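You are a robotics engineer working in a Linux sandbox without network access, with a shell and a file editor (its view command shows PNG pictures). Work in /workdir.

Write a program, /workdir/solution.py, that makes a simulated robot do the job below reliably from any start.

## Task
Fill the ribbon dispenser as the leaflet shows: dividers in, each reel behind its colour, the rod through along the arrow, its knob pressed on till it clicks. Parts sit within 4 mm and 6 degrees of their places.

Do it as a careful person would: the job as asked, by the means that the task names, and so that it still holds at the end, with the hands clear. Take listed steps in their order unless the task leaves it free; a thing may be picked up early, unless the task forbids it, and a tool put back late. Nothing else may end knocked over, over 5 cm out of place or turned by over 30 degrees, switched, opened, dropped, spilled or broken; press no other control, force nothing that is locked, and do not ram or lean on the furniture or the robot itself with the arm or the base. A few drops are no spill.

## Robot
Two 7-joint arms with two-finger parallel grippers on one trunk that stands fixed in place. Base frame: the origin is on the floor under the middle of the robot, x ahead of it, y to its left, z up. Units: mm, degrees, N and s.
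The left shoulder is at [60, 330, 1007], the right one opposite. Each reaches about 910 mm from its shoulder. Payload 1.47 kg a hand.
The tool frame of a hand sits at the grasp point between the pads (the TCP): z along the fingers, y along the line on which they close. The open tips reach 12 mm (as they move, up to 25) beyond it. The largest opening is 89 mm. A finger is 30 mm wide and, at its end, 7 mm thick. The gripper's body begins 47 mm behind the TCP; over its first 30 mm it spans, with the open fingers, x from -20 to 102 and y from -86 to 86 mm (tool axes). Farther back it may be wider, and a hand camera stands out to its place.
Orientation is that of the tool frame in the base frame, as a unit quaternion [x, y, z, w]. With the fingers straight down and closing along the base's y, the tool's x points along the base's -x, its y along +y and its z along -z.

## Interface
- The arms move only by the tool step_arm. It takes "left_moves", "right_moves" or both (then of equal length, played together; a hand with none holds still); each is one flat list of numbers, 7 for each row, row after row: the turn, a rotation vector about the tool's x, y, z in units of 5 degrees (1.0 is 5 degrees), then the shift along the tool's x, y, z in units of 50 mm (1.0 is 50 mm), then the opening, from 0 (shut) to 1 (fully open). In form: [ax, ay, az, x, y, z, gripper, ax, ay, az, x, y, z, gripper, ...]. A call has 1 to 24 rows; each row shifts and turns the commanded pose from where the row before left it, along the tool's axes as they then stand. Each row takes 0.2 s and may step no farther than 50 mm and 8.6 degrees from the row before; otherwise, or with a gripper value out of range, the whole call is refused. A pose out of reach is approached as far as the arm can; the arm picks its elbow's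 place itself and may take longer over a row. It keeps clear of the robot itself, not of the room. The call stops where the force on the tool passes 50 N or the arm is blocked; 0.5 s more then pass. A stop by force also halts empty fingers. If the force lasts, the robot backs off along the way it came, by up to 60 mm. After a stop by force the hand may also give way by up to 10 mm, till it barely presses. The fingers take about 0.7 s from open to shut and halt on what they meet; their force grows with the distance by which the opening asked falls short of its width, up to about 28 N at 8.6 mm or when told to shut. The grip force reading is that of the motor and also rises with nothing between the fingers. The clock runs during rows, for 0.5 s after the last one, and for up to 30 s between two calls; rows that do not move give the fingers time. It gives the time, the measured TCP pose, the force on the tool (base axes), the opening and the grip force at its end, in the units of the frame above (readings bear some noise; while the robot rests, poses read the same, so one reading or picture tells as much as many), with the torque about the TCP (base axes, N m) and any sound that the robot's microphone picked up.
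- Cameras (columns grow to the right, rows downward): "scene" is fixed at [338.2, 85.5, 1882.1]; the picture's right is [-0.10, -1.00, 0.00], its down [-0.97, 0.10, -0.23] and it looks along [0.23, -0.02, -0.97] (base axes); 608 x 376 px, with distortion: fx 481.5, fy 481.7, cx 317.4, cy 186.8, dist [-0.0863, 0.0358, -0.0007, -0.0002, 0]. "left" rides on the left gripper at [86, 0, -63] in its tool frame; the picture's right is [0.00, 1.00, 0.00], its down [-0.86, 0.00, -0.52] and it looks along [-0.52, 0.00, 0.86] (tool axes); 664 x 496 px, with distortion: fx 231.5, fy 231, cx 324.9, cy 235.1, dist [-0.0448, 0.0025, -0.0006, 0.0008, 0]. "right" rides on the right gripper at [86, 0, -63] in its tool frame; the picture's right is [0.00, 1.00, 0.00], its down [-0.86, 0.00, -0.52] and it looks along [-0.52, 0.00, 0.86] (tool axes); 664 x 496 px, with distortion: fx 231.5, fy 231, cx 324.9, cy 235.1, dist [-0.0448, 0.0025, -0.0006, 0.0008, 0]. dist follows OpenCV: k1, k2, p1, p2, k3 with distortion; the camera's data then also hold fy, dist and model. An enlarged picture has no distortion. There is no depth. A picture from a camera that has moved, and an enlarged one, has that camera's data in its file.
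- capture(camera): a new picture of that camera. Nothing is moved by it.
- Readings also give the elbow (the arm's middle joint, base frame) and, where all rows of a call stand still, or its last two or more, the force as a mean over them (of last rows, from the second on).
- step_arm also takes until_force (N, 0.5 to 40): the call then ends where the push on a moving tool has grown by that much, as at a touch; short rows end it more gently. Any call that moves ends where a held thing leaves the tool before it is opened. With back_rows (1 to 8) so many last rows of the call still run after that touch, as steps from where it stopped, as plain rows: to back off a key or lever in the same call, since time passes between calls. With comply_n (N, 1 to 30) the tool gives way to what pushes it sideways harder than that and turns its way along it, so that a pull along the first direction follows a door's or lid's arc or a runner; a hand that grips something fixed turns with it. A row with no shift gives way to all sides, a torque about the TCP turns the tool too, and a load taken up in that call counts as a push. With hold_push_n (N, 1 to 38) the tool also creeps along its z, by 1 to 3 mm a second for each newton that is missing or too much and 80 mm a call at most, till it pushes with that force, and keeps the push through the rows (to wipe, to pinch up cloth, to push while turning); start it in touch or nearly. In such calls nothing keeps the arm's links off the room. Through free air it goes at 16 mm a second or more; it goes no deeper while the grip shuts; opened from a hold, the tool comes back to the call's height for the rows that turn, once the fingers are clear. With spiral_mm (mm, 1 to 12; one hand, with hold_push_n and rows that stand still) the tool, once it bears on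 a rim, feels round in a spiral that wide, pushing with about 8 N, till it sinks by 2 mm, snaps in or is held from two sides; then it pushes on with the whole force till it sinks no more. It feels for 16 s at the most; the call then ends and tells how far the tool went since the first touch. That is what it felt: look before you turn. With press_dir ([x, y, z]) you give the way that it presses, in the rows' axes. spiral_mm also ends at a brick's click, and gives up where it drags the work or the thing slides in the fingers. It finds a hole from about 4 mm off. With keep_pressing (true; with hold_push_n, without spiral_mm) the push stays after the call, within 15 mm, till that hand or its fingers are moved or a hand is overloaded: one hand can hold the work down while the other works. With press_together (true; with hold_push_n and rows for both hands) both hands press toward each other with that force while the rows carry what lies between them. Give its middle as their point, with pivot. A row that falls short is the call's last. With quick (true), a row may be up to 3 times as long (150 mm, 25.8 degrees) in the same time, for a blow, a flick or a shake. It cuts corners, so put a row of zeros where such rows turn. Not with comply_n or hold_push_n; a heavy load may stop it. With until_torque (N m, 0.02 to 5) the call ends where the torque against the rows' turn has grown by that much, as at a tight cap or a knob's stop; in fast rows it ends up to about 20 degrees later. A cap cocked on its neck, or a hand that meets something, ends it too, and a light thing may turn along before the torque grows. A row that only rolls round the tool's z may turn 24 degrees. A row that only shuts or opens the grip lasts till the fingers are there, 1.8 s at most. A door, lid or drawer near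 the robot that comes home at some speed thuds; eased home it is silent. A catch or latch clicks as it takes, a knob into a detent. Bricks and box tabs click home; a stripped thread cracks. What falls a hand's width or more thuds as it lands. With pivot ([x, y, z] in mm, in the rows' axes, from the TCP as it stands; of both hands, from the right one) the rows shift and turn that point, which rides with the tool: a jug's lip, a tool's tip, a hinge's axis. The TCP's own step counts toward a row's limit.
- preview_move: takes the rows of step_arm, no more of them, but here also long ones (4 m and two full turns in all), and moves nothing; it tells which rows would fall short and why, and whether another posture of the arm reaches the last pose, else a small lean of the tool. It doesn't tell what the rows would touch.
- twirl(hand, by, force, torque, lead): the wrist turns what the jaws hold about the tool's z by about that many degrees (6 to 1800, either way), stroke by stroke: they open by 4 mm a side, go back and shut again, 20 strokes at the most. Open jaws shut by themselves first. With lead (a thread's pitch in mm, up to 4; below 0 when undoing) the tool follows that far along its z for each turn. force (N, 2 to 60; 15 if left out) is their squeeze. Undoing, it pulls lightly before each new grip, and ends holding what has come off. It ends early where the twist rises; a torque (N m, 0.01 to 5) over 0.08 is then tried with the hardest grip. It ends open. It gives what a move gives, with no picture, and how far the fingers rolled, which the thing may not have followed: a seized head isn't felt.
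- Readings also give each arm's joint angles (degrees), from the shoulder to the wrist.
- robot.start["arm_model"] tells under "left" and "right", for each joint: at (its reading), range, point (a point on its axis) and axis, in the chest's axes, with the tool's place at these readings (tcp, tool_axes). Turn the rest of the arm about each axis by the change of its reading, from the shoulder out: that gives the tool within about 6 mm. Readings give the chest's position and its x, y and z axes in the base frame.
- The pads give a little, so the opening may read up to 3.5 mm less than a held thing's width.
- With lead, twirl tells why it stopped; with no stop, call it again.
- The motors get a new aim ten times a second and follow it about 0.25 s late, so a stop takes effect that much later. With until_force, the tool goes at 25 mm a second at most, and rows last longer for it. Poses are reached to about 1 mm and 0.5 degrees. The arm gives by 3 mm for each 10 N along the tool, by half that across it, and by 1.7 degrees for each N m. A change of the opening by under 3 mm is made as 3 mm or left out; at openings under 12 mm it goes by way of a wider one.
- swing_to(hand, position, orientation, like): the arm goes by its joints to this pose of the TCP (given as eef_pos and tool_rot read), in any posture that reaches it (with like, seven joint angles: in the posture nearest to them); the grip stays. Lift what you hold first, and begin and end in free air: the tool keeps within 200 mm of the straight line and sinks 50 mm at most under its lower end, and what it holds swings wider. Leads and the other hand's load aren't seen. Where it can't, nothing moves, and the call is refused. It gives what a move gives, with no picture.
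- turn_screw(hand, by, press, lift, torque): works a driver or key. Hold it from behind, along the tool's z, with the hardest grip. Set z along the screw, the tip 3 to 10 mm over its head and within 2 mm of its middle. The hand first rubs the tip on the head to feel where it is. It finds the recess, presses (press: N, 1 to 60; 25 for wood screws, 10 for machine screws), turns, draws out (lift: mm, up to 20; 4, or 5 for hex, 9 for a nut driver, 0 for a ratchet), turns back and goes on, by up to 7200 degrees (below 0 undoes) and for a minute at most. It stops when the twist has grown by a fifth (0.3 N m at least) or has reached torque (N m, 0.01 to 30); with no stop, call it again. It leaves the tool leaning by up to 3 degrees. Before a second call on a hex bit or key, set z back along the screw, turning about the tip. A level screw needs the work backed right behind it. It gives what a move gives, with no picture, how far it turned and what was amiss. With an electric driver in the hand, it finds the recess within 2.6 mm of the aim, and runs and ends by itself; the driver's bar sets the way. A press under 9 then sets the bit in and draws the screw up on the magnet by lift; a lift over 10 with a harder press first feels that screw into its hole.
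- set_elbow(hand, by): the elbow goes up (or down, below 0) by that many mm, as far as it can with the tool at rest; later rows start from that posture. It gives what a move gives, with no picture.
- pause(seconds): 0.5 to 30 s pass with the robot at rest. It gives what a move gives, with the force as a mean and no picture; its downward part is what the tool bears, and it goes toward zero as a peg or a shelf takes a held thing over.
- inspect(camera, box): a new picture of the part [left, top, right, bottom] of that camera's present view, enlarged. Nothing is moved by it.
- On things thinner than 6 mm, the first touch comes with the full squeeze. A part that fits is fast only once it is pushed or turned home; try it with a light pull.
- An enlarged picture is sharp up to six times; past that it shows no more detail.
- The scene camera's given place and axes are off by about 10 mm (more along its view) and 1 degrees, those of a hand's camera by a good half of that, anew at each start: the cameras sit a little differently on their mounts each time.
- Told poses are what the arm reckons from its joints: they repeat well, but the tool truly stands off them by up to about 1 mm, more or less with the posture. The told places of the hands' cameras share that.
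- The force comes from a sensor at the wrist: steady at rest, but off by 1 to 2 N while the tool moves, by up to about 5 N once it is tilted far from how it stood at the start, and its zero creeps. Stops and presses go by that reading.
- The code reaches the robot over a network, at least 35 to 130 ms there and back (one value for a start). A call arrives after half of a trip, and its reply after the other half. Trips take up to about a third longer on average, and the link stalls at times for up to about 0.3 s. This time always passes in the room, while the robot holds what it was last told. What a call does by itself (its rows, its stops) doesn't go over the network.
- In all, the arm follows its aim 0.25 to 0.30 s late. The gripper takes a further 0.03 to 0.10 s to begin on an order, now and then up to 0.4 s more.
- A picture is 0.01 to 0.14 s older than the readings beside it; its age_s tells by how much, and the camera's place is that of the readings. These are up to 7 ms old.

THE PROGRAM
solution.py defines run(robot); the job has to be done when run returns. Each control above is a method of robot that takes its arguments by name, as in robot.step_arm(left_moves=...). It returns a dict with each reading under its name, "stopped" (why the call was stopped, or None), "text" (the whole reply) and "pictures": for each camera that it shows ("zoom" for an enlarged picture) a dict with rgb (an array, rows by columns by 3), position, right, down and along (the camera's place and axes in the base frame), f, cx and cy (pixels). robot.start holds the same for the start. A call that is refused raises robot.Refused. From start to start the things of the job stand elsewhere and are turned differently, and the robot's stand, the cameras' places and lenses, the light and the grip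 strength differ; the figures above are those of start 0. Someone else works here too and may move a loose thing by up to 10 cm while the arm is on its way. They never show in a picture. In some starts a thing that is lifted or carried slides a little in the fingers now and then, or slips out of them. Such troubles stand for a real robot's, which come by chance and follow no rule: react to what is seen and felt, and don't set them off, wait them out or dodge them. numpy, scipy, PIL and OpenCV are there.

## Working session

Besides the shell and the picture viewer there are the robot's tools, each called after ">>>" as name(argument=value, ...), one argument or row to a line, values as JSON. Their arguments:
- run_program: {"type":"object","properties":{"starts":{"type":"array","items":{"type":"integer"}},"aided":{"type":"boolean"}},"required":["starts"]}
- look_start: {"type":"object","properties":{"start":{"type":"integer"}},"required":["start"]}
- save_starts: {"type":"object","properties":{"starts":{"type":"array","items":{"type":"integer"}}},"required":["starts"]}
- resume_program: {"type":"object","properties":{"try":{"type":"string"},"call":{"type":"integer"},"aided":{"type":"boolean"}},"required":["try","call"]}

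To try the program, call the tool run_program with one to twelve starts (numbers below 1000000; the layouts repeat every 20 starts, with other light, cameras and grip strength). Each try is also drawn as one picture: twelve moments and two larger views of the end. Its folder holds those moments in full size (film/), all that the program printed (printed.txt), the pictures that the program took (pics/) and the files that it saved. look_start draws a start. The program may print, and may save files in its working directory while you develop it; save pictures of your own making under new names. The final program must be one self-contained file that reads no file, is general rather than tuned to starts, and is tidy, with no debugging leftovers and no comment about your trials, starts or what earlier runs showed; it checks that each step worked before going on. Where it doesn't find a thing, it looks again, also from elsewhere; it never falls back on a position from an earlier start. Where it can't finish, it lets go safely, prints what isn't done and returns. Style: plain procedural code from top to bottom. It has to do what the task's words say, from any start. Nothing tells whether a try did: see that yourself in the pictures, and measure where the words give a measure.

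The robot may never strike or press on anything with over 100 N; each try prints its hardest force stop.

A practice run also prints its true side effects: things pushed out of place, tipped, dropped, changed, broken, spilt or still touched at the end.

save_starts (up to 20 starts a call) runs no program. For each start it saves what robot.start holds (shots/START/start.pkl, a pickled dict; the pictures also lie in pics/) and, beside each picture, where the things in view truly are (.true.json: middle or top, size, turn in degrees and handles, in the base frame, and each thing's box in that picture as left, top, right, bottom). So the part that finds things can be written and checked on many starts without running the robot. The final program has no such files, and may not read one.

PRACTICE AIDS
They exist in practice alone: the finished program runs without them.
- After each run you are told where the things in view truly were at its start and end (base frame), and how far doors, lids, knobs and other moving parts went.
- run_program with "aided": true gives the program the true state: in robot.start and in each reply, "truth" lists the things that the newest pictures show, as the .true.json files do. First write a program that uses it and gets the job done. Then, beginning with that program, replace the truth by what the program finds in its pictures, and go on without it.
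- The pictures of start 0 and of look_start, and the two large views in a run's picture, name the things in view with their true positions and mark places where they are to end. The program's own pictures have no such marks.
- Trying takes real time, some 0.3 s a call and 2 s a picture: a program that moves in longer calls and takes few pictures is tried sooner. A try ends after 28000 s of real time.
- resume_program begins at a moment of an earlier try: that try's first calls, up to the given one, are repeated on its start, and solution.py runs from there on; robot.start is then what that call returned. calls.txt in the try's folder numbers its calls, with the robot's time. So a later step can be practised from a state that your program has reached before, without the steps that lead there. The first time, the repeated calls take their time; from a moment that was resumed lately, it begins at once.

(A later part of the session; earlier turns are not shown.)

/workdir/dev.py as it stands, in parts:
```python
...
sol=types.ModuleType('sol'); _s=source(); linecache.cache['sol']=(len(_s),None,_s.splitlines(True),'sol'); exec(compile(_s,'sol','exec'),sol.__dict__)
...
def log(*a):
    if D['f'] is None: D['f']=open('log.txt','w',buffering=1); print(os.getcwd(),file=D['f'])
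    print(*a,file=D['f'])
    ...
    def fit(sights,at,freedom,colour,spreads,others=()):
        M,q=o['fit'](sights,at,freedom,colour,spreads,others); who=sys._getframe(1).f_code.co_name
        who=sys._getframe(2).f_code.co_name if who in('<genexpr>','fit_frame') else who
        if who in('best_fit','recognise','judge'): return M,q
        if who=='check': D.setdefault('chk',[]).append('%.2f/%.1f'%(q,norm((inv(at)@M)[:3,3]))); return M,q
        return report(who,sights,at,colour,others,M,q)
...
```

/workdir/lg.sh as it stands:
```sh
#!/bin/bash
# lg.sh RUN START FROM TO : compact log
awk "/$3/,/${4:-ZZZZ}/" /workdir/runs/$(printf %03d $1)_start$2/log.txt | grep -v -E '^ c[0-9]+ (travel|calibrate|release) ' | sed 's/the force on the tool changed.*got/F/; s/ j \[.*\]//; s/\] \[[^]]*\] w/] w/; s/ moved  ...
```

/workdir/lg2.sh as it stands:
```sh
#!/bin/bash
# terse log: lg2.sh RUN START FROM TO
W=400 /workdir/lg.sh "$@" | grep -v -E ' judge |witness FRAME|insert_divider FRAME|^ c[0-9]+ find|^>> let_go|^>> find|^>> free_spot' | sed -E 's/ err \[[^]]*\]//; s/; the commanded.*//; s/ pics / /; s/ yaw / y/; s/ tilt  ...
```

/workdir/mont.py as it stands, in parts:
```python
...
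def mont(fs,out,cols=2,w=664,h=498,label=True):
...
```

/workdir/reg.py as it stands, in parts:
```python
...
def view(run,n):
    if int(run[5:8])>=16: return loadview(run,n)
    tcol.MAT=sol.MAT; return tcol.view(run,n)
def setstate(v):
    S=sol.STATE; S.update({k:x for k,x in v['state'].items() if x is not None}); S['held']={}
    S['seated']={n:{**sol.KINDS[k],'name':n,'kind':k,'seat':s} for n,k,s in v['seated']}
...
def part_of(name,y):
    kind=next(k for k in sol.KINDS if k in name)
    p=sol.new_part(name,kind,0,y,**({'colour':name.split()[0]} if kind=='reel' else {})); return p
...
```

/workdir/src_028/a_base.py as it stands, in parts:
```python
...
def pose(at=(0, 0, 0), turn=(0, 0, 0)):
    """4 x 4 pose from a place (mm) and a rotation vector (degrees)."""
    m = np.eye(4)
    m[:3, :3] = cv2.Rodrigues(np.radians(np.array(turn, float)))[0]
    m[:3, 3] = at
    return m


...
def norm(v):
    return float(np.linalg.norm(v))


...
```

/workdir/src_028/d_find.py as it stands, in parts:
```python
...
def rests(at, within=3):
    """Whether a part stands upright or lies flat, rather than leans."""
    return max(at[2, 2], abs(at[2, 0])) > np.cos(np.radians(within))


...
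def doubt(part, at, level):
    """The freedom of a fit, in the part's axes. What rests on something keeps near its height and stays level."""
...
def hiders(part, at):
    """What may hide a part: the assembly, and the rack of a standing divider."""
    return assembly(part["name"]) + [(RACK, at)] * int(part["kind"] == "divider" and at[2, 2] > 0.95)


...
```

```bash
cd /workdir && W=150 ./lg2.sh 28 120 'insert_divider divider 2' 'insert_divider divider 4' | head -120; ls runs/028_start120 runs/028_start120/pics | head -30
```

```text
>> insert_divider divider 2
 fit25 recognise DIV [130] q0.98 [686.3 234.9 771.1|-0 0 90.1] vs [-0.7 0.9 0.1] y-90 t0
 fit26 recognise DIV [130, 132] q1.04 [686.8 234.3 769.6|-0.1 0 90.1] vs [-0.2 0.3 -1.4] y-90 t0
<< find [686.8 234.3 769.6|-0.1 0 90.1]
>> take left divider 2
 fit27 review DIV [135] q0.78 [686.8 234.2 770.7|0 -0 -90] vs [-0.2 0.2 -0.3] y-90 t0
 c136 take l: [680.7 234.4 828. ] h-0 w 27.5 F [-0.4, 0.4, -0.4] 
 c137 take l: [681. 234.3 787.2] h-0 w 27.5 F [-0.4, 0, 0.4] 
 c138 take l: [681.1 234.3 787.2] h0 w 4.1 F [-0.2, 0.3, 0.2] 
 c139 carry l: [681.1 234.4 872.5] h0 w 4.1 F [-0.6, 0, 0.2] 
 ! call 140 stopped in row 22 (left hand): the held thing left the tool
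 c140 carry l: [532. -10.4 871.9] h0 w 0 F [-0.2, 0.3, 0.1] STOP
 ! call 141 None ['heard: thud']
 c141 carry l: [532.1 -10.3 871.9] h0 w 0 F [-0.1, 0.1, 0.2] 
PRINT Trouble: the divider 2 slipped out.
>> check left
 TRUE 148 divider [172, 58, 48] 100 90 was [539. -46. 773.]
<< check 1 0.73/0.5 0.09/0.2
>> insert_divider divider 2
 fit29 recognise DIV [152] q0.87 [535.1 30 828.3|21.5 17 -0.1] vs [-4.8 77.1 52.7] y-90 t0
 fit30 recognise DIV [152, 154] q0.73 [521.6 31 784.7|10.6 17.5 0.1] vs [-18.3 77.6 8.9] y-90 t0
<< find [521.6 31 784.7|10.6 17.5 0.1]
>> take left divider 2
 fit31 review DIV [157] q0.86 [521.5 29.9 790.5|-12.7 -18.7 179.9] vs [-18.4 76.5 14.7] y-90 t0
 fit32 review DIV [157, 152, 154] q0.69 [519.5 29.1 780.7|-5.6 -15.8 179.8] vs [-20.3 75.4 4.8] y-90 t0
 c158 take l: [536. 33.7 835.7] h-90 w 28.4 F [-0.2, -0.1, 0.1] 
 c159 take l: [523.8 33.9 796.7] h-90 w 28.1 F [-0.5, -0.1, 0.4] 
 c160 take l: [523.9 33.9 796.8] h-90 w 0 F [-0.2, -0.3, 0.4] 
PRINT Trouble: the fingers did not shut on the divider 2.
>> check left
<< check 1 0.75/0.5 0.07/0.5
>> insert_divider divider 2
 fit34 recognise DIV [172] q0.69 [525 -27.8 799.5|-15.1 19.6 -0.4] vs [-15. 17.4 23.7] y-90 t0
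 fit35 recognise DIV [172, 174] q0.48 [520 -37.1 782.4|-13 20.5 -0.2] vs [-20. 8.2 6.6] y-90 t0
 fit36 recognise DIV [178] q0.00 [560.5 115.1 768.7|-0 0 -2.7] vs [ 21.5 161.1 -7.3] y-90 t0
 fit37 recognise DIV [179] q0.42 [537.6 293.6 779.8|-57.4 23.3 19.2] vs [-149.2 -39. 10.3] y-90 t0
 fit38 recognise DIV [180] q1.06 [687.2 329.6 771.1|-0.1 -0 89.8] vs [ 0.2 -0.4 0.1] y-90 t0
 fit39 recognise DIV [180, 182] q0.93 [687.1 330.4 770.2|0.2 -0.2 90.5] vs [ 0.1 0.4 -0.8] y-90 t0
<< find [687.1 330.4 770.2|0.2 -0.2 90.5]
>> take left divider 2
 fit40 review DIV [185] q0.74 [686.9 330.1 770.7|-0.2 0.1 -90.1] vs [-0.1 0.1 -0.3] y-90 t0
 c186 take l: [680.6 330.7 827.1] h-0 w 28.1 F [-0.6, 0.2, 0] 
 c187 take l: [681.7 329.6 787.9] h0 w 28.1 F [-0.3, -0.1, 0.2] 
 c188 take l: [681.7 329.6 788. ] h0 w 4.1 F [-0.3, -0.1, 0.3] 
 c189 carry l: [680.9 329.5 873.1] h0 w 4.1 F [-0.5, -0.1, -0.1] 
 c191 carry l: [533. -8.9 873.7] h0 w 4.1 F [-0.2, 0.1, 0.1] 
 TRUE 192 divider [538, -9, 854] -90 0 was [538. -47. 853.]
 c193 carry l: [533.8 -8.3 873.5] h0 w 4.1 F [-0.2, 0.4, 0.2] 
 c196 insert_divider l: [533.9 -8.5 820.4] h0 w 4.1 F [-0.5, 0.2, -0.1] 
 TRUE 197 divider [539, -9, 800] -90 0 was [539. -47. 800.]
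 fit46 regard DIV [200] q1.00 [539.2 -8.7 802.8|-0.1 -0 -89.9] vs [ 0.2 0.3 -1.2] y-90 t0
 c201 insert_divider l: [533.9 -8.6 812.9] h0 w 4.1 F [-0.5, -0.2, 0.3] 
 ! call 202 stopped in row 9 (left hand): F []
 c202 insert_divider l: [533.4 -8.8 793.1] h0 w 4.1 F [-0.8, -0.1, 0.7] STOP
>> check left
 TRUE 211 divider [539, -9, 773] -90 0 was [539. -9. 800.]
<< check 2 0.75/0.6 0.67/0.3
>> insert_divider divider 3
 fit48 recognise DIV [215] q0.80 [521 92.7 786.3|15.9 15.9 0.2] vs [-18.8 102.5 10.5] y-90 t0
 fit49 recognise DIV [215, 217] q0.60 [519.5 91.3 781.5|17.7 16 0.5] vs [-20.3 101.2 5.8] y-90 t0
 fit50 recognise DIV [221] q1.00 [686.3 378.3 771|0 -0.1 90.1] vs [-0.7 0.3 0. ] y-90 t0
 fit51 recognise DIV [221, 223] q0.99 [686.7 378.3 770.8|-0.2 0 90] vs [-0.3 0.3 -0.2] y-90 t0
<< find [686.7 378.3 770.8|-0.2 0 90]
>> take left divider 3
 fit52 review DIV [226] q0.72 [687.2 377.8 770.9|0.2 -0.3 -90.8] vs [ 0.2 -0.2 -0.1] y-90 t0
 c227 take l: [680.6 378.2 827.8] h-1 w 27.5 F [-0.3, 0.2, 0.3] 
 c228 take l: [681.3 377.4 787.4] h-1 w 27.5 F [0, 0, 0] 
 c229 take l: [681.3 377.7 787.5] h-1 w 4.1 F [0, 0.9, 0.4] 
 c230 carry l: [681.3 377.6 872.9] h-1 w 4.1 F [-0.6, 0.2, 0.2] 
 c232 carry l: [533.4 27.9 872.2] h0 w 4.1 F [-0.1, -0.2, -0.1] 
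 TRUE 233 divider [539, 28, 853] -90 0 was [538. -9. 854.]
 c234 carry l: [533. 28.7 872.2] h0 w 4.1 F [-0.1, 0, -0.1] 
 c237 insert_divider l: [533.1 29.2 820.2] h0 w 4.1 F [-0.5, -0.1, -0.2] 
 TRUE 238 divider [539, 29, 801] -90 0 was [539. -9. 800.]
 fit58 regard DIV [241] q0.97 [538.5 29 803.5|0.2 0.1 -89.8] vs [-0.5 0. -0.5] y-90 t0
 c242 insert_divider l: [533.6 29.7 811.6] h-0 w 4.1 F [0.1, 0.2, 0] 
 ! call 243 stopped in row 9 (left hand): F []
 c243 insert_divider l: [534.4 29.5 792.4] h0 w 4.1 F [0.2, -0.2, 0.5] STOP
>> check left
 TRUE 252 divider [539, 29, 773] -90 0 was [539. 29. 801.]
<< check 3 0.71/0.5 0.84/3 0.74/0.5
>> insert_divider divider 4
runs/028_start120:
calls.txt
film
film.png
log.txt
ov
pics
printed.txt
solution.py

runs/028_start120/pics:
000_left.json
000_left.png
000_right.json
000_right.png
000_scene.json
000_scene.png
007_zoom.json
007_zoom.png
009_zoom.json
009_zoom.png
011_zoom.json
011_zoom.png
013_zoom.json
013_zoom.png
016_zoom.json
016_zoom.png
022_zoom.json
022_zoom.png
024_zoom.json
```

```bash
cd /workdir && ls runs/028_start120/ov | sed -n '1,400p' | grep -E 'f0(29|30|31|32|49|97)_|f105_|f121_' ; cat mont.py; sed -n 1,60p t34.py
```

```text
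f029_152.jpg
f030_152.jpg
f030_154.jpg
f031_157.jpg
f032_152.jpg
f032_154.jpg
f032_157.jpg
f049_215.jpg
f049_217.jpg
f097_374.jpg
f097_376.jpg
f105_406.jpg
f105_408.jpg
f121_471.jpg
f121_473.jpg
import sys,cv2,numpy as np,glob
def mont(fs,out,cols=2,w=664,h=498,label=True):
    ims=[]
    for f in fs:
        a=cv2.imread(f) if isinstance(f,str) else f
        s=min(w/a.shape[1],h/a.shape[0]); b=np.zeros((h,w,3),np.uint8)
        a=cv2.resize(a,None,fx=s,fy=s,interpolation=cv2.INTER_AREA if s<1 else cv2.INTER_CUBIC)[:h,:w]; b[:a.shape[0],:a.shape[1]]=a
        if label and isinstance(f,str): cv2.putText(b,f.split('/')[-1][:-4],(4,14),0,.5,(0,255,255),1)
        ims.append(b)
    while len(ims)%cols: ims.append(np.zeros_like(ims[0]))
    cv2.imwrite(out,np.vstack([np.hstack(ims[i:i+cols]) for i in range(0,len(ims),cols)]))
if __name__=='__main__':
    run=glob.glob('/workdir/runs/%03d_*'%int(sys.argv[1]))[0]
    out=sys.argv[2]; cols=int(sys.argv[3])
    fs=[sorted(glob.glob(run+'/pics/%03d_*.png'%int(n)))[0] for n in sys.argv[4:]]
    w=min(664,1400//cols)
    mont(fs,out,cols,w,w*3//4)
"""recognise on the stray cases"""
from reg import *
C=[c for c in pickle.load(open('my/strays.pkl','rb')) if '016_start6' not in c[0] and (len(sys.argv)<2 or re.search(sys.argv[1],c[0][5:]+':%d'%c[1]))]
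def one(c):
    run,a,b,t=c; v1,v2=view(run,a),view(run,b); setstate(v1); ctr=np.array(t['centre']); t0=time.time()
    n=max(int(f[-7:-4]) for f in glob.glob(run+'/ov/*.pkl') if int(f[-7:-4])<a and pickle.load(open(f,'rb'))['f']<500); v0=view(run,n)
    name='divider x' if 'divider' in t['name'] else 'knob' if 'knob' in t['name'] else t['name'].split()[0]+' reel'
    part=part_of(name,0); part['near']=ctr[:2]; G=sol.guesses(v0,part); off=(0,0,-3) if 'divider' in name else (0,0,0)
    G=[g for g in G if norm(g[0][:2,3]-ctr[:2])<50]
    if not G: G=[[pose((*ctr[:2]+4,765),(0,0,k*30)) for k in range(6)]]; print('no guess',run,a)
    A,q1=sol.recognise([v1],part,G[0]); B,q2=sol.recognise([v1,v2],part,[A]+G[0])
    e=norm(apply(B,off)-ctr); tl=lean_of(B[:3,2] if 'divider' in name else B[:3,0]); dt=abs(tl-t['tilt']) if 'divider' in name else min(abs(tl-t['tilt']),abs(180-tl-t['tilt']))
    cv2.imwrite('my/s_%s_%d.jpg'%(run[5:],a),np.hstack([overlay(v,[(part['shape'],B,sol.assembly())]) for v in (v1,v2)]))
    return run[5:],a,'q1 %.2f q2 %.2f e %.1f tilt %d/%d %.0fs'%(q1,q2,e,tl,t['tilt'],time.time()-t0),'BAD' if e>4 or dt>8 else 'LOW' if q1<.45 or q2<.62 else ''
if __name__=='__main__':
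    R=Pool(2).map(one,C,1)
    for r in R:
        if r[-1] or len(sys.argv)>1: print(*r)
    print(len(R),'cases',sum(bool(r[-1]) for r in R),'bad')
```

```bash
cd /workdir && python3 -c "
from mont import mont
d='runs/028_start120/ov/'
mont([d+f for f in ['f029_152.jpg','f030_154.jpg','f049_215.jpg','f105_406.jpg','f105_408.jpg','f121_473.jpg']],'my/a1.png',3,460,345)"; cat reg.py; cat dev.py | head -120
```

```text
"""regression helpers on saved views"""
import dev,glob,re,sys,tcol
from dev import *
from multiprocessing import Pool
from tcol import tpose
cv2.setNumThreads(1)
def view(run,n):
    if int(run[5:8])>=16: return loadview(run,n)
    tcol.MAT=sol.MAT; return tcol.view(run,n)
def setstate(v):
    S=sol.STATE; S.update({k:x for k,x in v['state'].items() if x is not None}); S['held']={}
    S['seated']={n:{**sol.KINDS[k],'name':n,'kind':k,'seat':s} for n,k,s in v['seated']}
def finds(run):
    L=open(run+'/log.txt').read()
    for name,body in re.findall(r'>> find ([a-z 0-9]+)\n(.*?)(?=\n>>|\n<< find)',L,re.S):
        m=re.search(r'recognise \w+ pics \[(\d+)\]',body)
        if m: yield name,int(m.group(1))
def part_of(name,y):
    kind=next(k for k in sol.KINDS if k in name)
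    p=sol.new_part(name,kind,0,y,**({'colour':name.split()[0]} if kind=='reel' else {})); return p
def error(v,part,at):
    key=part.get('colour') if part['kind']=='reel' else part['kind']
    T=[M for s,M,k in filter(None,map(tpose,v['truth'])) if k==key]
    if not T: return None
    M=min(T,key=lambda M:norm((M-at)[:3,3])); d=M[:3,0]@at[:3,0]
    return norm((M-at)[:3,3]),np.degrees(np.arccos(np.clip(d if key=='rod' else abs(d),-1,1)))
"""development helpers: loads src/*.py into one namespace"""
import glob,pickle,sys,time,types,os,linecache
from mont import mont
def source(): return ''.join(open(f).read() for f in sorted(glob.glob('/workdir/%s/*.py'%os.environ.get('SRC','src'))))
sol=types.ModuleType('sol'); _s=source(); linecache.cache['sol']=(len(_s),None,_s.splitlines(True),'sol'); exec(compile(_s,'sol','exec'),sol.__dict__)
globals().update({k:v for k,v in sol.__dict__.items() if not k.startswith('__')})
np.set_printoptions(precision=2,suppress=True,linewidth=200)
def overlay(v,items,scale=1):
    a=np.clip(v['rgb'],0,255).astype(np.uint8)[...,::-1].copy()
    if scale!=1: a=cv2.resize(a,None,fx=scale,fy=scale,interpolation=cv2.INTER_CUBIC)
    for s,M,*o in items:
        P,u,n,out=sol.seen_edges(v,s,M,list(o[0] if o else [])+list(v.get('hidden by',[])))
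        for p,m,k in zip(u,n,out):
            t=m[::-1]*[1,-1]*1.5; p=(p+.5)*scale-.5
            cv2.line(a,tuple(((p-t)*16).astype(int)),tuple(((p+t)*16).astype(int)),(255,0,255) if k else (255,255,0),1,cv2.LINE_AA,4)
    return a
def fmt(M): return '[%.1f %.1f %.1f|%.1f %.1f %.1f]'%(*M[:3,3],*Rotation.from_matrix(M[:3,:3]).as_euler('xyz',degrees=True))
def fmte(M): return '[%.2f %.2f %.2f|%.2f %.2f %.2f]'%(*M[:3,3],*turn_of(M))
D={'n':0,'fit':0,'truth':[],'f':None,'views':{}}
def log(*a):
    if D['f'] is None: D['f']=open('log.txt','w',buffering=1); print(os.getcwd(),file=D['f'])
    print(*a,file=D['f'])
def name_of(s): return next((k for k in('FRAME','DIVIDER','REEL','ROD','KNOB') if getattr(sol,k) is s),'shape')
def caller():
    return next(sys._getframe(k).f_code.co_name for k in range(3,9) if sys._getframe(k).f_code.co_name not in('go','steer','f','jaws','move'))
def hook():
    import warnings; warnings.simplefilter('ignore'); cv2.setNumThreads(1)
    o=dict(sol.__dict__); os.makedirs('ov',exist_ok=True)
    import json,random
    INJ=json.load(open('/workdir/inject.json')) if os.path.exists('/workdir/inject.json') else {}
    def inject(kw):
        st=[f.f_code.co_name for f,_ in __import__('traceback').walk_stack(None)]
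        hand=next(k[:-6] for k in kw if k.endswith('_moves'))
        if 'carry' not in st or hand not in sol.STATE['held'] or 'let_go' in st: return False
        if 'rng' not in D: D['rng']=random.Random(str(sol.STATE['robot'].start['right_eef_pos'])+str(INJ.get('seed'))); D['drops']={}
        kind=sol.STATE['held'][hand][0]['kind']; rows=np.reshape(kw[hand+'_moves'],(-1,7)); R=D['rng']
        if D['drops'].get(kind,0)>=INJ.get('max',1) or R.random()>INJ.get(kind,0)*(INJ.get('lift',1) if 'lift' in st else INJ.get('carry',1)): return False
        k=len(rows) if 'lift' in st or R.random()<INJ.get('end',.5) else R.randint(2,len(rows)); D['drops'][kind]=D['drops'].get(kind,0)+1
        w=min((reading(hand,'gripper_width')+R.uniform(9,14))/89,1)
        o['call']('step_arm',**{hand+'_moves':rows[:k].ravel().tolist()}); D['n']+=1
        kw[hand+'_moves']=[0,0,0,0,0,0,w]*3+[0]*21; log('INJECT',kind,'lift' if 'lift' in st else 'carry',D['n']+1); print('(injected drop: %s)'%kind); return True
    def call(name,**kw):
        hit=name=='step_arm' and INJ and inject(kw)
        r=o['call'](name,**kw); D['n']+=1
        if hit: r['stopped']='injected'
        if r.get('truth') is not None and r.get('pictures'): 
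            D['truth']=r['truth']; K=D.setdefault('known',[])
            for t in r['truth']:
                same=[k for k in K if k[0]==t['name']]; c=np.array(t['centre']); row=[t['name'],c,t.get('yaw'),t.get('tilt')]
                k=min(same,key=lambda k:norm(k[1]-c)) if same else None
                if k is None or norm(k[1]-c)>4:
                    if k is not None and 'divider' not in t['name']: K[:]=[u for u in K if u is not k]
                    K.append(row); log('   TRUE',D['n'],t['name'],t['centre'],t.get('yaw'),t.get('tilt'),'new' if k is None else 'was %s'%k[1])
        if r.get('stopped') or 'sound' in r.get('text','').lower() or 'heard' in r.get('text','').lower(): log('   ! call',D['n'],r.get('stopped'),[l for l in r['text'].splitlines() if 'sound' in l.lower() or 'heard' in l.lower()])
        return r
    def move(hand,*goals,**kw):
        ok=o['move'](hand,*goals,**kw); M=tool(hand); j=reading(hand,'joint angles')
        e=''
        if goals: e='err %s %s'%(M[:3,3]-goals[-1][:3,3],turn_of(M@inv(goals[-1])))
        log(' c%d %s %s:'%(D['n'],caller(),hand[0]),M[:3,3].round(1),'h%.0f'%wrap(heading_of(M)),e,'w',reading(hand,'gripper_width'),'F',reading(hand,'ft_force'),'j',np.round(j).astype(int),'' if ok else 'STOP')
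        return ok
    def look(hand,*a,**kw):
        v=o['look'](hand,*a,**kw); v['n']=D['n']; v['truth']=D['truth']; v['hand']=hand
        pickle.dump({**v,'rgb':cv2.imencode('.png',np.clip(v['rgb'],0,255).round().astype(np.uint8))[1],'hsv':None,'over frame':None,'tints':{},'state':{k:STATE.get(k) for k in('front','back','wall','table','frame','middle','workplace')},'seated':[(p['name'],p['kind'],p['seat']) for p in STATE['seated'].values()],'tool':tool(hand),'w':reading(hand,'gripper_width')},open('ov/%03d.pkl'%D['n'],'wb'))
        return v
    def fit(sights,at,freedom,colour,spreads,others=()):
        M,q=o['fit'](sights,at,freedom,colour,spreads,others); who=sys._getframe(1).f_code.co_name
        who=sys._getframe(2).f_code.co_name if who in('<genexpr>','fit_frame') else who
        if who in('best_fit','recognise','judge'): return M,q
        if who=='check': D.setdefault('chk',[]).append('%.2f/%.1f'%(q,norm((inv(at)@M)[:3,3]))); return M,q
        return report(who,sights,at,colour,others,M,q)
    def best_fit(sights,guesses,freedom,colour,others=()):
        M,q=o['best_fit'](sights,guesses,freedom,colour,others); return report(sys._getframe(1).f_code.co_name.replace('sight_frame','locate_frame:'+sys._getframe(3).f_code.co_name),sights,guesses[0],colour,others,M,q)
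    def recognise(views,part,poses):
        M,q=o['recognise'](views,part,poses); return report('recognise',[(v,part['shape']) for v in views],poses[0],part['colour'],sol.assembly(part['name']),M,q)
    def report(who,sights,at,colour,others,M,q):
        D['fit']+=1; nm=name_of(sights[0][1])
        key={'FRAME':'frame','DIVIDER':'divider','REEL':colour+' satin','ROD':'ribbon rod','KNOB':'knob'}.get(nm,'?')
        c=apply(M,[(0,0,-8) if nm=='FRAME' else (0,0,-3) if nm=='DIVIDER' else (118.5,0,0) if nm=='ROD' else (0,0,0)])[0]
        T=sorted([t for t in sights[-1][0].get('truth') or [] if key in t['name']],key=lambda t:norm(t['centre']-c))
        log(' fit%d %s %s pics %s q%.2f'%(D['fit'],who,nm,[v['n'] for v,_ in sights],q),fmt(M),'moved',fmte(inv(at)@M),('vs truth %s yaw %s tilt %s'%((c-T[0]['centre']).round(1),T[0].get('yaw'),T[0].get('tilt'))) if T else '')
        for v,s in sights: cv2.imwrite('ov/f%03d_%03d.jpg'%(D['fit'],v['n']),overlay(v,[(s,M,others)]))
        return M,q
    sol.call,sol.move,sol.look,sol.fit,sol.best_fit,sol.recognise=call,move,look,fit,best_fit,recognise
    def loud(*a): print(*a); log('PRINT',*a)
    sol.print=loud
    def traced(n):
        def f(*a,**k):
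            if n==INJ.get('stop'): print('(dev stop)'); raise KeyboardInterrupt
            log('>>',n,*[x['name'] if isinstance(x,dict) and 'name' in x else x for x in a if isinstance(x,(str,dict))]); r=o[n](*a,**k)
            if n=='read_label': log('<<',n,r)
            if n=='check': log('<< check',len(STATE['seated'])-1,*D.pop('chk',[]))
            if n=='survey': log('<<',[(k,round(STATE[k])) for k in('front','back','wall')])
            if n in('workplace','free_spot','find','face_hole'): log('<<',n,None if r is None else fmt(r))
            return r
        return f
    for n in('survey','find','read_label','workplace','move_frame','check','insert_divider','insert_reel','insert_rod','clear_line','take','free_spot','put_down','let_go','face_hole','nudge','start_rod','press_knob'): setattr(sol,n,traced(n))
    globals().update(call=call,move=move,look=look,fit=fit)
def loadview(run,n):
    v=pickle.load(open('%s/ov/%03d.pkl'%(run,n),'rb')); v['rgb']=cv2.imdecode(v['rgb'],1).astype(np.float32)
    v['hsv']=cv2.cvtColor(cv2.GaussianBlur(v['rgb'],(0,0),.9)/255,cv2.COLOR_RGB2HSV); v['size']=np.array(v['rgb'].shape[1::-1])
    v['over frame']=sol.silhouette(v,sol.FRAME,v['state']['frame'],0,v['size'])>0; return v
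```

View /workdir/my/a1.png

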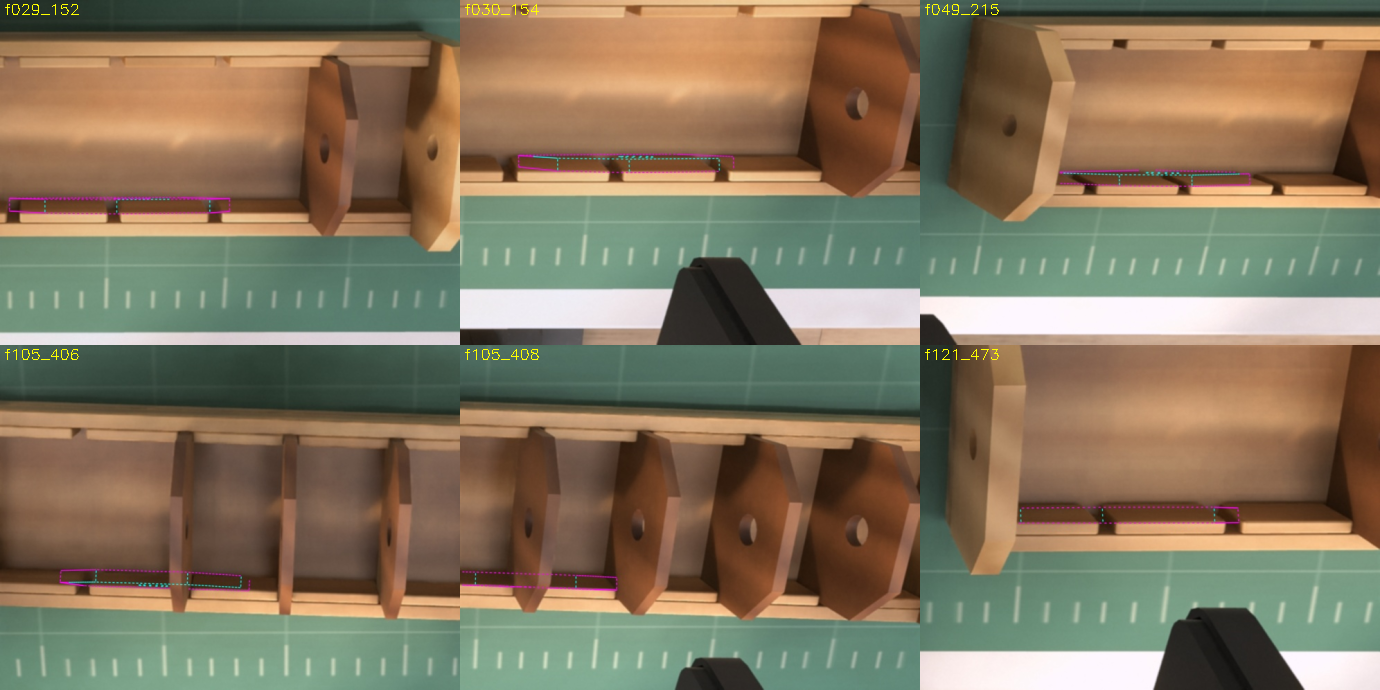

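```bash
cd /workdir && W=170 ./lg2.sh 28 122 'insert_divider divider 4' 'insert_divider divider 5' | head -50; echo ......; W=170 ./lg2.sh 28 122 'press_knob' | head -50; echo; grep -n -B12 -A6 'swing_to was refused' runs/028_start128/log.txt | cut -c1-220
```

```text
>> insert_divider divider 4
 fit42 recognise DIV [191] q1.06 [582.9 233.4 772.4|0.2 -0.1 87.6] vs [-1.1 0.4 1.4] y-92 t0
 fit43 recognise DIV [191, 193] q1.00 [583.6 232.3 770.2|-0.2 -0 87.9] vs [-0.4 -0.7 -0.8] y-92 t0
<< find [583.6 232.3 770.2|-0.2 -0 87.9]
>> take left divider 4
 fit44 review DIV [196] q0.62 [583.4 230.3 770.7|0.1 -0.1 -96.6] vs [-0.6 -2.7 -0.3] y-92 t0
 c197 take l: [577.4 231.2 827.1] h-7 w 27.5 F [0.3, 0.3, 0.2] 
 c198 take l: [577. 231.1 787.5] h-6 w 27.5 F [0.4, 0.5, 0.1] 
 c199 take l: [576.9 231.4 787.4] h-6 w 3.8 F [0.2, 1.6, 0.2] 
 c200 carry l: [577.2 231. 872. ] h-6 w 3.8 F [0.3, 0, -2.1] 
 ! call 201 stopped in row 11 (left hand): F []
 c201 lift l: [577.6 230.8 799. ] h-6 w 3.8 F [0.1, 0.2, -0.1] STOP
PRINT Trouble: something heavy came up with the divider 4.
>> check left
 TRUE 210 divider [598, 366, 768] -96 0 was [587. 378. 768.]
 TRUE 210 divider [584, 230, 780] -96 0 was [587. 234. 768.]
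 TRUE 210 rod [503, 336, 763] -6 90 was [494. 330. 763.]
 TRUE 210 rod end knob [430, 405, 754] -73 0 was [435. 290. 762.]
 TRUE 210 pink parts tray [542, 324, 752] -96 0 was [535. 330. 752.]
<< check 3 0.94/3 0.92/3.3 0.89/0.3 0.17/0.8
>> insert_divider divider 4
 fit46 recognise DIV [214] q0.95 [583.7 230.7 783.5|-0 0.1 83.7] vs [-0.3 0.7 0.5] y-96 t0
 fit47 recognise DIV [214, 216] q1.03 [584.3 230.3 782|-0.3 -0 83.9] vs [ 0.3 0.3 -1. ] y-96 t0
<< find [584.3 230.3 782|-0.3 -0 83.9]
<< free_spot [420 108 765.2|0 0 83.9]
>> take left divider 4
 fit48 review DIV [219] q0.62 [584.7 230.1 783.5|-0.2 0 83.5] vs [0.7 0.1 0.5] y-96 t0
 c220 take l: [583.8 230.7 844.6] h-7 w 28.5 F [0.2, 0, 0.2] 
 c221 take l: [584.6 230.3 803.9] h-7 w 28.5 F [0.1, 0.2, 0.3] 
 c222 take l: [584.6 230.3 804. ] h-7 w 3.8 F [0.1, 0.1, 0.4] 
 c223 carry l: [585.2 230.3 876.5] h-7 w 3.8 F [0.6, -0.1, -0.2] 
>> put_down left
 c224 carry l: [420.1 108.5 875.8] h-6 w 3.8 F [0.5, 0.3, -0.1] 
 c225 put_down l: [420.1 108.7 804.8] h-6 w 3.8 F [0.3, 0.2, 0.1] 
 ! call 226 stopped in row 9 (left hand): F []
 c226 put_down l: [420.3 108.3 786.8] h-6 w 3.8 F [-0.2, 0.4, 1.1] STOP
 TRUE 232 divider [420, 109, 763] -96 0 was [545. 24. 773.]
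 fit49 recognise DIV [233] q0.73 [538.1 -84.3 778.7|0.1 0 90.1] vs [ -5.9 -32.3 2.7] y-90 t0
 fit50 recognise DIV [233, 235] q0.47 [537 -84.4 778.4|-0.1 -0 88.7] vs [ -7. -32.4 2.4] y-90 t0
 fit51 recognise DIV [239] q1.10 [419.9 108.7 767.3|-0 -0 84.1] vs [-0.1 -0.3 1.3] y-96 t0
 fit52 recognise DIV [239, 241] q1.09 [419.3 108.3 765.9|0.1 0 83.9] vs [-0.7 -0.7 -0.1] y-96 t0
<< find [419.3 108.3 765.9|0.1 0 83.9]
>> take left divider 4
 fit53 review DIV [244] q1.00 [420.1 108.2 766.7|-0.1 0 -96.1] vs [ 0.1 -0.8 0.7] y-96 t0
 c245 take l: [414.7 109.2 823.2] h-6 w 28.5 F [0, 0.2, 0.4] 
 c246 take l: [413.2 108.3 783.5] h-6 w 28.5 F [0.4, 0, 0.3] 
 c247 take l: [413.3 108.2 783.7] h-6 w 3.8 F [0.4, -0.2, 0.7] 
 c248 carry l: [414. 107.9 872.1] h-6 w 3.8 F [0.4, 0.2, 0.2] 
 c249 carry l: [539.5 62.6 872.8] h-0 w 3.8 F [0.1, 0.1, 0.3] 
 TRUE 250 divider [546, 63, 852] -90 0 was [546. 25. 853.]
......
>> press_knob knob
 fit131 recognise KNOB [545] q0.88 [426.1 401.8 746.1|-177.5 -70.4 48.4] vs [-3.9 -3.2 -7.9] y-73 t0
 fit132 recognise KNOB [545, 547] q0.85 [429.9 405.7 754.1|-100.1 -89.9 -31.3] vs [-0.1 0.7 0.1] y-73 t0
<< find [429.9 405.7 754.1|-100.1 -89.9 -31.3]
>> face_hole knob
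<< face_hole [429.9 405.7 754.1|-100.1 -89.9 -31.3]
<< free_spot None
<< free_spot None
<< free_spot None
<< free_spot [420 108 750.2|0 0 -101.3]
>> take left knob
 fit133 review KNOB [550] q0.52 [430.6 405.2 754.8|131.7 -90 157.1] vs [0.6 0.2 0.8] y-73 t0
 c551 take l: [425.6 419. 812.8] h109 w 34.9 F [0.3, -0.7, 0.1] 
 ! call 552 stopped in row 8 (left hand): F []
 c552 take l: [426.4 418.9 773.9] h109 w 34.9 F [0.2, -0.8, 0.2] STOP
 c553 take l: [427.2 420.4 777.5] h109 w 22.4 F [-1.2, 0.3, 8.9] STOP
 c554 carry l: [426.2 418.7 839.7] h109 w 22.4 F [0, -0.5, 0.4] STOP
>> put_down left
 c555 carry l: [421.2 241. 840.5] h93 w 22.4 F [0.5, -0.2, 0.6] 
 c557 carry l: [415.3 85.9 837.7] h79 w 22.4 F [0.5, 0, 0.8] 
 TRUE 558 rod end knob [420, 106, 822] -99 88 was [430. 405. 754.]
 fit134 regard KNOB [558] q0.65 [419.3 105.7 823.8|-0 0 -101.4] vs [-0.7 -0.3 1.8] y-99 t88
 c559 put_down l: [415.8 88. 784.4] h79 w 22.4 F [0.6, 0.1, 1.2] 
 ! call 560 stopped in row 8 (left hand): F []
 c560 put_down l: [416.1 87.9 766.4] h79 w 22.1 F [0.3, 0.1, 1.8] STOP
 TRUE 566 rod end knob [420, 109, 751] -101 90 was [420. 106. 822.]
 fit135 recognise KNOB [567] q1.09 [420.2 109.2 751.9|-0 -0 69.2] vs [0.2 0.2 0.9] y-101 t90
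 fit136 recognise KNOB [567, 569] q1.08 [419.7 108.3 751.1|0 -0 -110] vs [-0.3 -0.7 0.1] y-101 t90
<< find [419.7 108.3 751.1|0 -0 -110]
>> face_hole knob
 fit137 face_hole KNOB [572] q1.00 [420.9 108.6 750.6|0 -0.2 -110.1] vs [ 0.9 -0.4 -0.4] y-101 t90
 fit138 face_hole KNOB [578] q1.00 [419.8 109.4 750.6|-0 0.8 70] vs [-0.2 0.4 -0.4] y-101 t90
<< face_hole [419.7 108.3 751.1|0 -0 -110]
>> take right knob
 fit139 review KNOB [582] q1.00 [419.3 108.6 750.5|0 -0.2 -109.9] vs [-0.7 -0.4 -0.5] y-101 t90
 c583 take r: [414.2 95.1 808.8] h70 w 34.9 F [-0.5, 0.7, -0.3] 
 c584 take r: [414.6 95.3 767.9] h70 w 34.9 F [-0.5, 0.4, 0] 
 c585 take r: [414.6 95.3 768. ] h70 w 0 F [-0.5, 0.7, -0.1] 
PRINT Trouble: the fingers did not shut on the knob.
>> check right
 TRUE 593 rod end knob [444, 30, 751] -83 90 was [420. 109. 751.]
<< check 12 0.87/0.4 0.86/0.6 0.81/0.7 0.93/0.3 0.95/0.3 0.75/2.1 0.82/1 0.77/1.3 0.62/1.2 0.63/1.6 0.62/1.3 0.85/0.6 0.00/0.6
>> press_knob knob
 fit141 recognise KNOB [599] q1.10 [443.8 29.8 751|0 -0 6.6] vs [-0.2 -0.2 0. ] y-83 t90
 fit142 recognise KNOB [599, 601] q1.09 [443.7 29.7 750.8|-0 -0 6.6] vs [-0.3 -0.3 -0.2] y-83 t90
<< find [443.7 29.7 750.8|-0 -0 6.6]
>> face_hole knob
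 fit143 face_hole KNOB [604] q1.00 [444.6 29.7 751.3|-0 -0 6.6] vs [ 0.6 -0.3 0.3] y-83 t90
 fit144 face_hole KNOB [608] q1.00 [442.5 29.6 750.8|0 -0.1 -173.4] vs [-1.5 -0.4 -0.2] y-83 t90
<< face_hole [443.7 29.7 750.8|-0 -0 6.6]

1-/workdir/runs/028_start128
2- c2 travel r: [ 429.3 -459.9  999.9] h0 err [-0.7  0.1 -0.1] [0.23 0.02 0.02] w 88.9 F [-0.2, 0.2, 0.1] j [-21 -23   0 137   4  57 -23] 
3->> let_go
4:PRINT Trouble: swing_to was refused: it found no way there; nothing moved.
5- c4 travel l: [ 430.3  460.3 1000.2] h0 err [0.3 0.3 0.2] [-0.13  0.24  0.22] w 88.9 F [-0.1, 0.2, -0.2] j [-20 -23  -1 137   4  57 -22] 
6- c6 travel l: [539.7 230.4 980. ] h0 err [-0.3  0.4  0. ] [-0.03 -0.06  0.11] w 88.9 F [0.6, -0.1, -0.1] j [  9 -14   2 144 -22  17  31] 
7-   TRUE 7 dispenser frame [574.0, -89.0, 768.0] -10.0 0 new
8-   TRUE 7 ribbon divider [687.0, 326.0, 768.0] -90.0 0 new
9-   TRUE 7 ribbon divider [687.0, 278.0, 768.0] -90.0 0 was [687. 326. 768.]
10-   TRUE 7 ribbon divider [687.0, 230.0, 768.0] -90.0 0 was [687. 278. 768.]
```

```bash
cd /workdir && python3 -c "
from mont import mont
d='runs/028_start122/ov/'
mont([d+f for f in ['f043_191.jpg','f043_193.jpg','f044_196.jpg','f048_219.jpg']],'my/a1.png',2,640,480)"; grep -h 'review DIV' runs/02[3-8]_*/log.txt | grep -E 'tilt 0$' | sed -E 's/.* (q[0-9.]+) .*moved \[([^]]*)\] vs truth \[([^]]*)\].*/\1 \2 | \3/' | tr '|' ' ' | awk '{ if ($7>1.5||$7<-1.5||$2>1.5||$2<-1.5) print }' | head -40;  grep -h 'review DIV' runs/02[3-8]_*/log.txt | wc -l
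```

```text
q0.73 -0.82 -0.28 1.70 -0.01 0.30 1.86   0.1 1.7 0.3
q0.79 -1.57 -0.11 1.80 -0.01 0.35 1.30   0.2 1.5 0.8
q0.77 -0.92 1.24 0.84 0.02 0.46 1.63   1.2 1.8 1. 
q0.86 1.78 0.10 5.63 -2.16 -1.16 -0.41   -18.4  76.5  14.7
q0.72 -3.36 -0.25 1.98 0.09 0.03 -0.01    4.1 14.7 -2.3
q0.62 3.22 -4.46 1.45 0.88 0.59 3.04   -12.6   3.8  16.4
q0.57 1.60 -0.08 0.44 -0.02 0.01 -3.94   -0.1 -1.6 -0.1
q0.62 2.02 -0.11 0.47 -0.06 -0.07 -4.52   -0.6 -2.7 -0.3
237
```

View /workdir/my/a1.png

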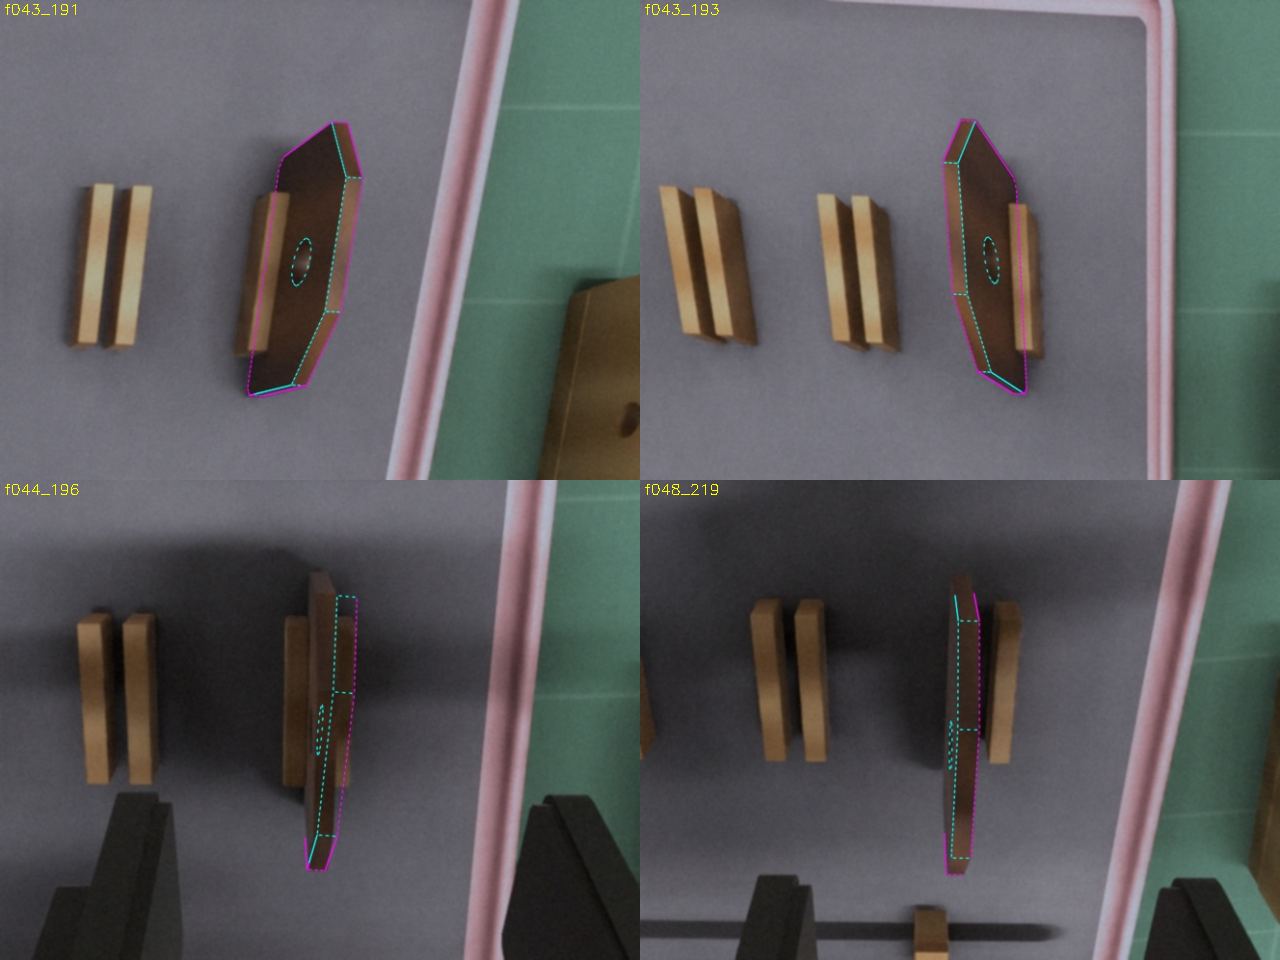

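```bash
cd /workdir && cat tcol.py | head -30; grep -h 'review' runs/028_start122/log.txt | head -3; cat > t50.py <<'E'
"""replay of the close reviews of resting parts"""
from reg import *
def parse(s): return [float(x) for x in s.replace('|',' ').split()]
C=[]
for run in sorted(glob.glob('runs/02[3-9]_*')):
    name=None
    for l in open(run+'/log.txt'):
        m=re.match(r'>> take (\w+) (.*)',l)
        if m: name=m.group(2).strip()
        m=re.match(r' fit\d+ review \w+ pics \[(\d+)\] q([\d.]+) \[([^]]*)\] moved \[([^]]*)\]',l)
        if m:
            p,d=parse(m.group(3)),parse(m.group(4)); M=np.eye(4); M[:3,3]=p[:3]; M[:3,:3]=Rotation.from_euler('xyz',p[3:],degrees=True).as_matrix()
            g=M@inv(pose(d[:3],d[3:]))
            if sol.rests(g): C.append((run,int(m.group(1)),name,g))
def one(c):
    run,n,name,g=c; v=view(run,n); setstate(v); part=part_of(name,0); o=sol.hiders(part,g); S=[(v,part['shape'])]
    R=[(g,0),sol.fit(S,g,sol.doubt(part,g,4),part['colour'],COARSE[1:],o),sol.fit(S,g,sol.doubt(part,g,4),part['colour'],COARSE[3:],o),
       sol.fit(S,g,np.array(sol.doubt(part,g,4))*(.4,.4,.4,.1,.1,.1),part['colour'],COARSE[3:],o)]
    key=part.get('colour') if part['kind']=='reel' else part['kind']
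    T=[M for s,M,k in filter(None,map(tpose,v['truth'])) if k==key]
    if not T: return None
    M=min(T,key=lambda M:norm((M-g)[:3,3]))
    if norm((M-g)[:3,3])>8: return None
    out=[]
    for at,q in R:
        d=(at-M)[:3,3]; out.append((abs(d@M[:3,0]),norm(d[:2]),abs(d[2]),np.degrees(np.arccos(min(1,abs(at[:3,0]@M[:3,0])))),q))
    return part['kind'],run,n,out
if __name__=='__main__':
    R=[r for r in Pool(2).map(one,C,8) if r]; pickle.dump(R,open('my/t50.pkl','wb'))
    for kind in('divider','reel','rod','knob'):
        A=np.array([r[3] for r in R if r[0]==kind]); print(kind,len(A))
        for k in range(A.shape[1]): print('  ',k,'mean',A[:,k].mean(0),'p95',np.percentile(A[:,k],95,axis=0)[:4],'max',A[:,k].max(0)[:4],'qmin',A[:,k,4].min().round(2))
E
time python3 t50.py
```

```text
import dev,glob,pickle
from dev import *
from multiprocessing import Pool
MAT=cv2.cvtColor(np.float32([[[155,.31,1]]]),cv2.COLOR_HSV2RGB)[0,0]
def cast(run):
    out={}
    for f in sorted(glob.glob(run+'/ov/*.pkl'))[8:40]:
        v=loadview(run,int(f.split('/')[-1][:-4])); h=v['hsv'][::4,::4]; r=v['rgb'][::4,::4]
        m=(abs(h[...,0]-155)<40)&(h[...,1]>.12)&(h[...,1]<.5)&(h[...,2]>.2)
        if m.mean()>.15: c=np.median(r[m],0)/MAT; out.setdefault(v['hand'],[]).append(c/c.mean())
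    return {h:np.median(a,0).astype(np.float32) for h,a in out.items()}
CAST={}
def view(run,n):
    if run not in CAST:
        p=run+'/cast.pkl'
        if not os.path.exists(p): pickle.dump(cast(run),open(p,'wb'))
        CAST[run]=pickle.load(open(p,'rb'))
    v=loadview(run,n); v['rgb']=v['rgb']/CAST[run].get(v['hand'],np.ones(3,np.float32)); v['hsv']=cv2.cvtColor(cv2.GaussianBlur(v['rgb'],(0,0),.9)/255,cv2.COLOR_RGB2HSV); return v
def tpose(t):
    c=np.array(t['centre']); n=t['name']
    if 'divider' in n and t['tilt']<4: return DIVIDER,pose(c+(0,0,3),(0,0,t['yaw'])),'divider'
    if 'knob' in n and abs(t['tilt']-90)<4: return KNOB,pose(c,(0,0,-90)),'knob'
    if 'frame' in n: return FRAME,pose(c+(0,0,8),(0,0,t['yaw'])),'frame'
    if 'ribbon rod' in n: return ROD,pose(c,(0,0,-90+wrap(2*t['yaw'])/2))@pose((-118.3,0,0)),'rod'
    if 'satin' in n and abs(t['tilt']-90)<4: return REEL,pose(c,(0,0,t['yaw']+90)),n.split()[0]
def one(run):
    rng=np.random.default_rng(0); out={}; U=lambda a,b:rng.uniform(a,b,30); K=lambda:rng.choice([-1,1],30); C=lambda a:np.full(30,a)
    fs=sorted(glob.glob(run+'/ov/*.pkl'))[8:]
    for f in rng.choice(fs,min(len(fs),70),replace=False):
        v=view(run,int(f.split('/')[-1][:-4]))
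 fit14 review DIVIDER pics [91] q0.57 [586.9 280.4 770.9|0.1 0.0 -93.9] moved [1.60 -0.08 0.44|-0.02 0.01 -3.94] vs truth [-0.1 -1.6 -0.1] yaw -90.0 tilt 0
 fit24 review DIVIDER pics [126] q0.79 [587.8 327.7 771.9|-0.1 0.0 -92.3] moved [0.23 0.88 -0.03|-0.02 -0.03 0.05] vs truth [ 0.8 -0.3  0.9] yaw -92.0 tilt 0
 fit34 review DIVIDER pics [161] q0.84 [591.1 423.6 771.4|0.1 -0.0 -92.6] moved [-0.23 -0.12 1.25|-0.05 0.08 0.11] vs truth [ 0.1 -0.4  0.4] yaw -92.0 tilt 0Traceback (most recent call last):
  File "/workdir/t50.py", line 7, in <module>
    for l in open(run+'/log.txt'):
             ~~~~^^^^^^^^^^^^^^^^
FileNotFoundError: [Errno 2] No such file or directory: 'runs/026_start117/log.txt'

real	0m0.610s
user	0m0.820s
sys	0m0.040s
```

```bash
cd /workdir && sed -i "s#for run in sorted(glob.glob('runs/02\[3-9\]_\*')):#for run in sorted(f[:-8] for f in glob.glob('runs/0[23][0-9]_*/log.txt')):#" t50.py && time python3 t50.py
```

```text
divider 321
   0 mean [0.46 0.84 0.67 0.22 0.  ] p95 [1.14 1.75 1.79 0.53] max [1.87 3.4  3.21 0.98] qmin 0.0
   1 mean [0.53 0.75 0.58 0.36 0.86] p95 [1.5  1.59 1.31 1.25] max [2.7  2.75 4.26 4.59] qmin 0.53
   2 mean [0.51 0.73 0.58 0.32 0.86] p95 [1.4  1.58 1.31 1.16] max [1.88 2.69 4.27 1.75] qmin 0.53
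   3 mean [0.49 0.78 0.51 0.21 0.85] p95 [1.23 1.49 1.46 0.49] max [1.82 2.5  2.68 0.99] qmin 0.53
reel 237
   0 mean [0.42 0.85 0.56 1.11 0.  ] p95 [1.05 1.91 1.41 1.95] max [ 1.81  2.42  2.03 73.46] qmin 0.0
   1 mean [0.42 0.67 0.39 1.12 0.99] p95 [1.03 1.3  1.14 1.95] max [ 1.69  1.71  1.51 73.62] qmin 0.86
   2 mean [0.42 0.67 0.39 1.12 0.99] p95 [1.03 1.3  1.13 1.95] max [ 1.69  1.71  1.51 73.62] qmin 0.86
   3 mean [0.43 0.68 0.41 1.1  0.99] p95 [1.02 1.34 1.2  1.95] max [ 1.77  1.79  1.41 73.58] qmin 0.87
rod 37
   0 mean [0.52 0.85 0.66 0.48 0.  ] p95 [1.07 1.54 1.48 2.29] max [1.44 2.13 1.75 2.56] qmin 0.0
   1 mean [0.89 1.09 1.19 0.3  0.8 ] p95 [1.85 1.97 1.81 0.55] max [2.73 2.83 2.26 1.12] qmin 0.71
   2 mean [0.89 1.09 1.19 0.3  0.8 ] p95 [1.85 1.97 1.81 0.55] max [2.73 2.83 2.26 1.12] qmin 0.71
   3 mean [0.75 0.96 0.83 0.44 0.79] p95 [1.55 1.73 1.64 2.14] max [2.14 2.26 1.7  2.34] qmin 0.66
knob 58
   0 mean [0.47 0.79 0.54 7.38 0.  ] p95 [ 1.02  1.48  1.28 59.91] max [ 1.86  1.86  1.94 88.64] qmin 0.0
   1 mean [0.54 0.73 0.61 7.13 0.97] p95 [ 1.33  1.44  1.55 59.81] max [ 1.49  1.71  2.38 86.37] qmin 0.42
   2 mean [0.55 0.74 0.62 7.13 0.97] p95 [ 1.45  1.51  1.7  59.81] max [ 1.49  1.7   2.38 86.37] qmin 0.42
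   3 mean [0.53 0.72 0.49 7.34 0.96] p95 [ 1.28  1.37  1.15 59.9 ] max [ 1.56  1.72  1.96 88.59] qmin 0.4
real	0m34.220s
user	1m4.082s
sys	0m2.583s
```

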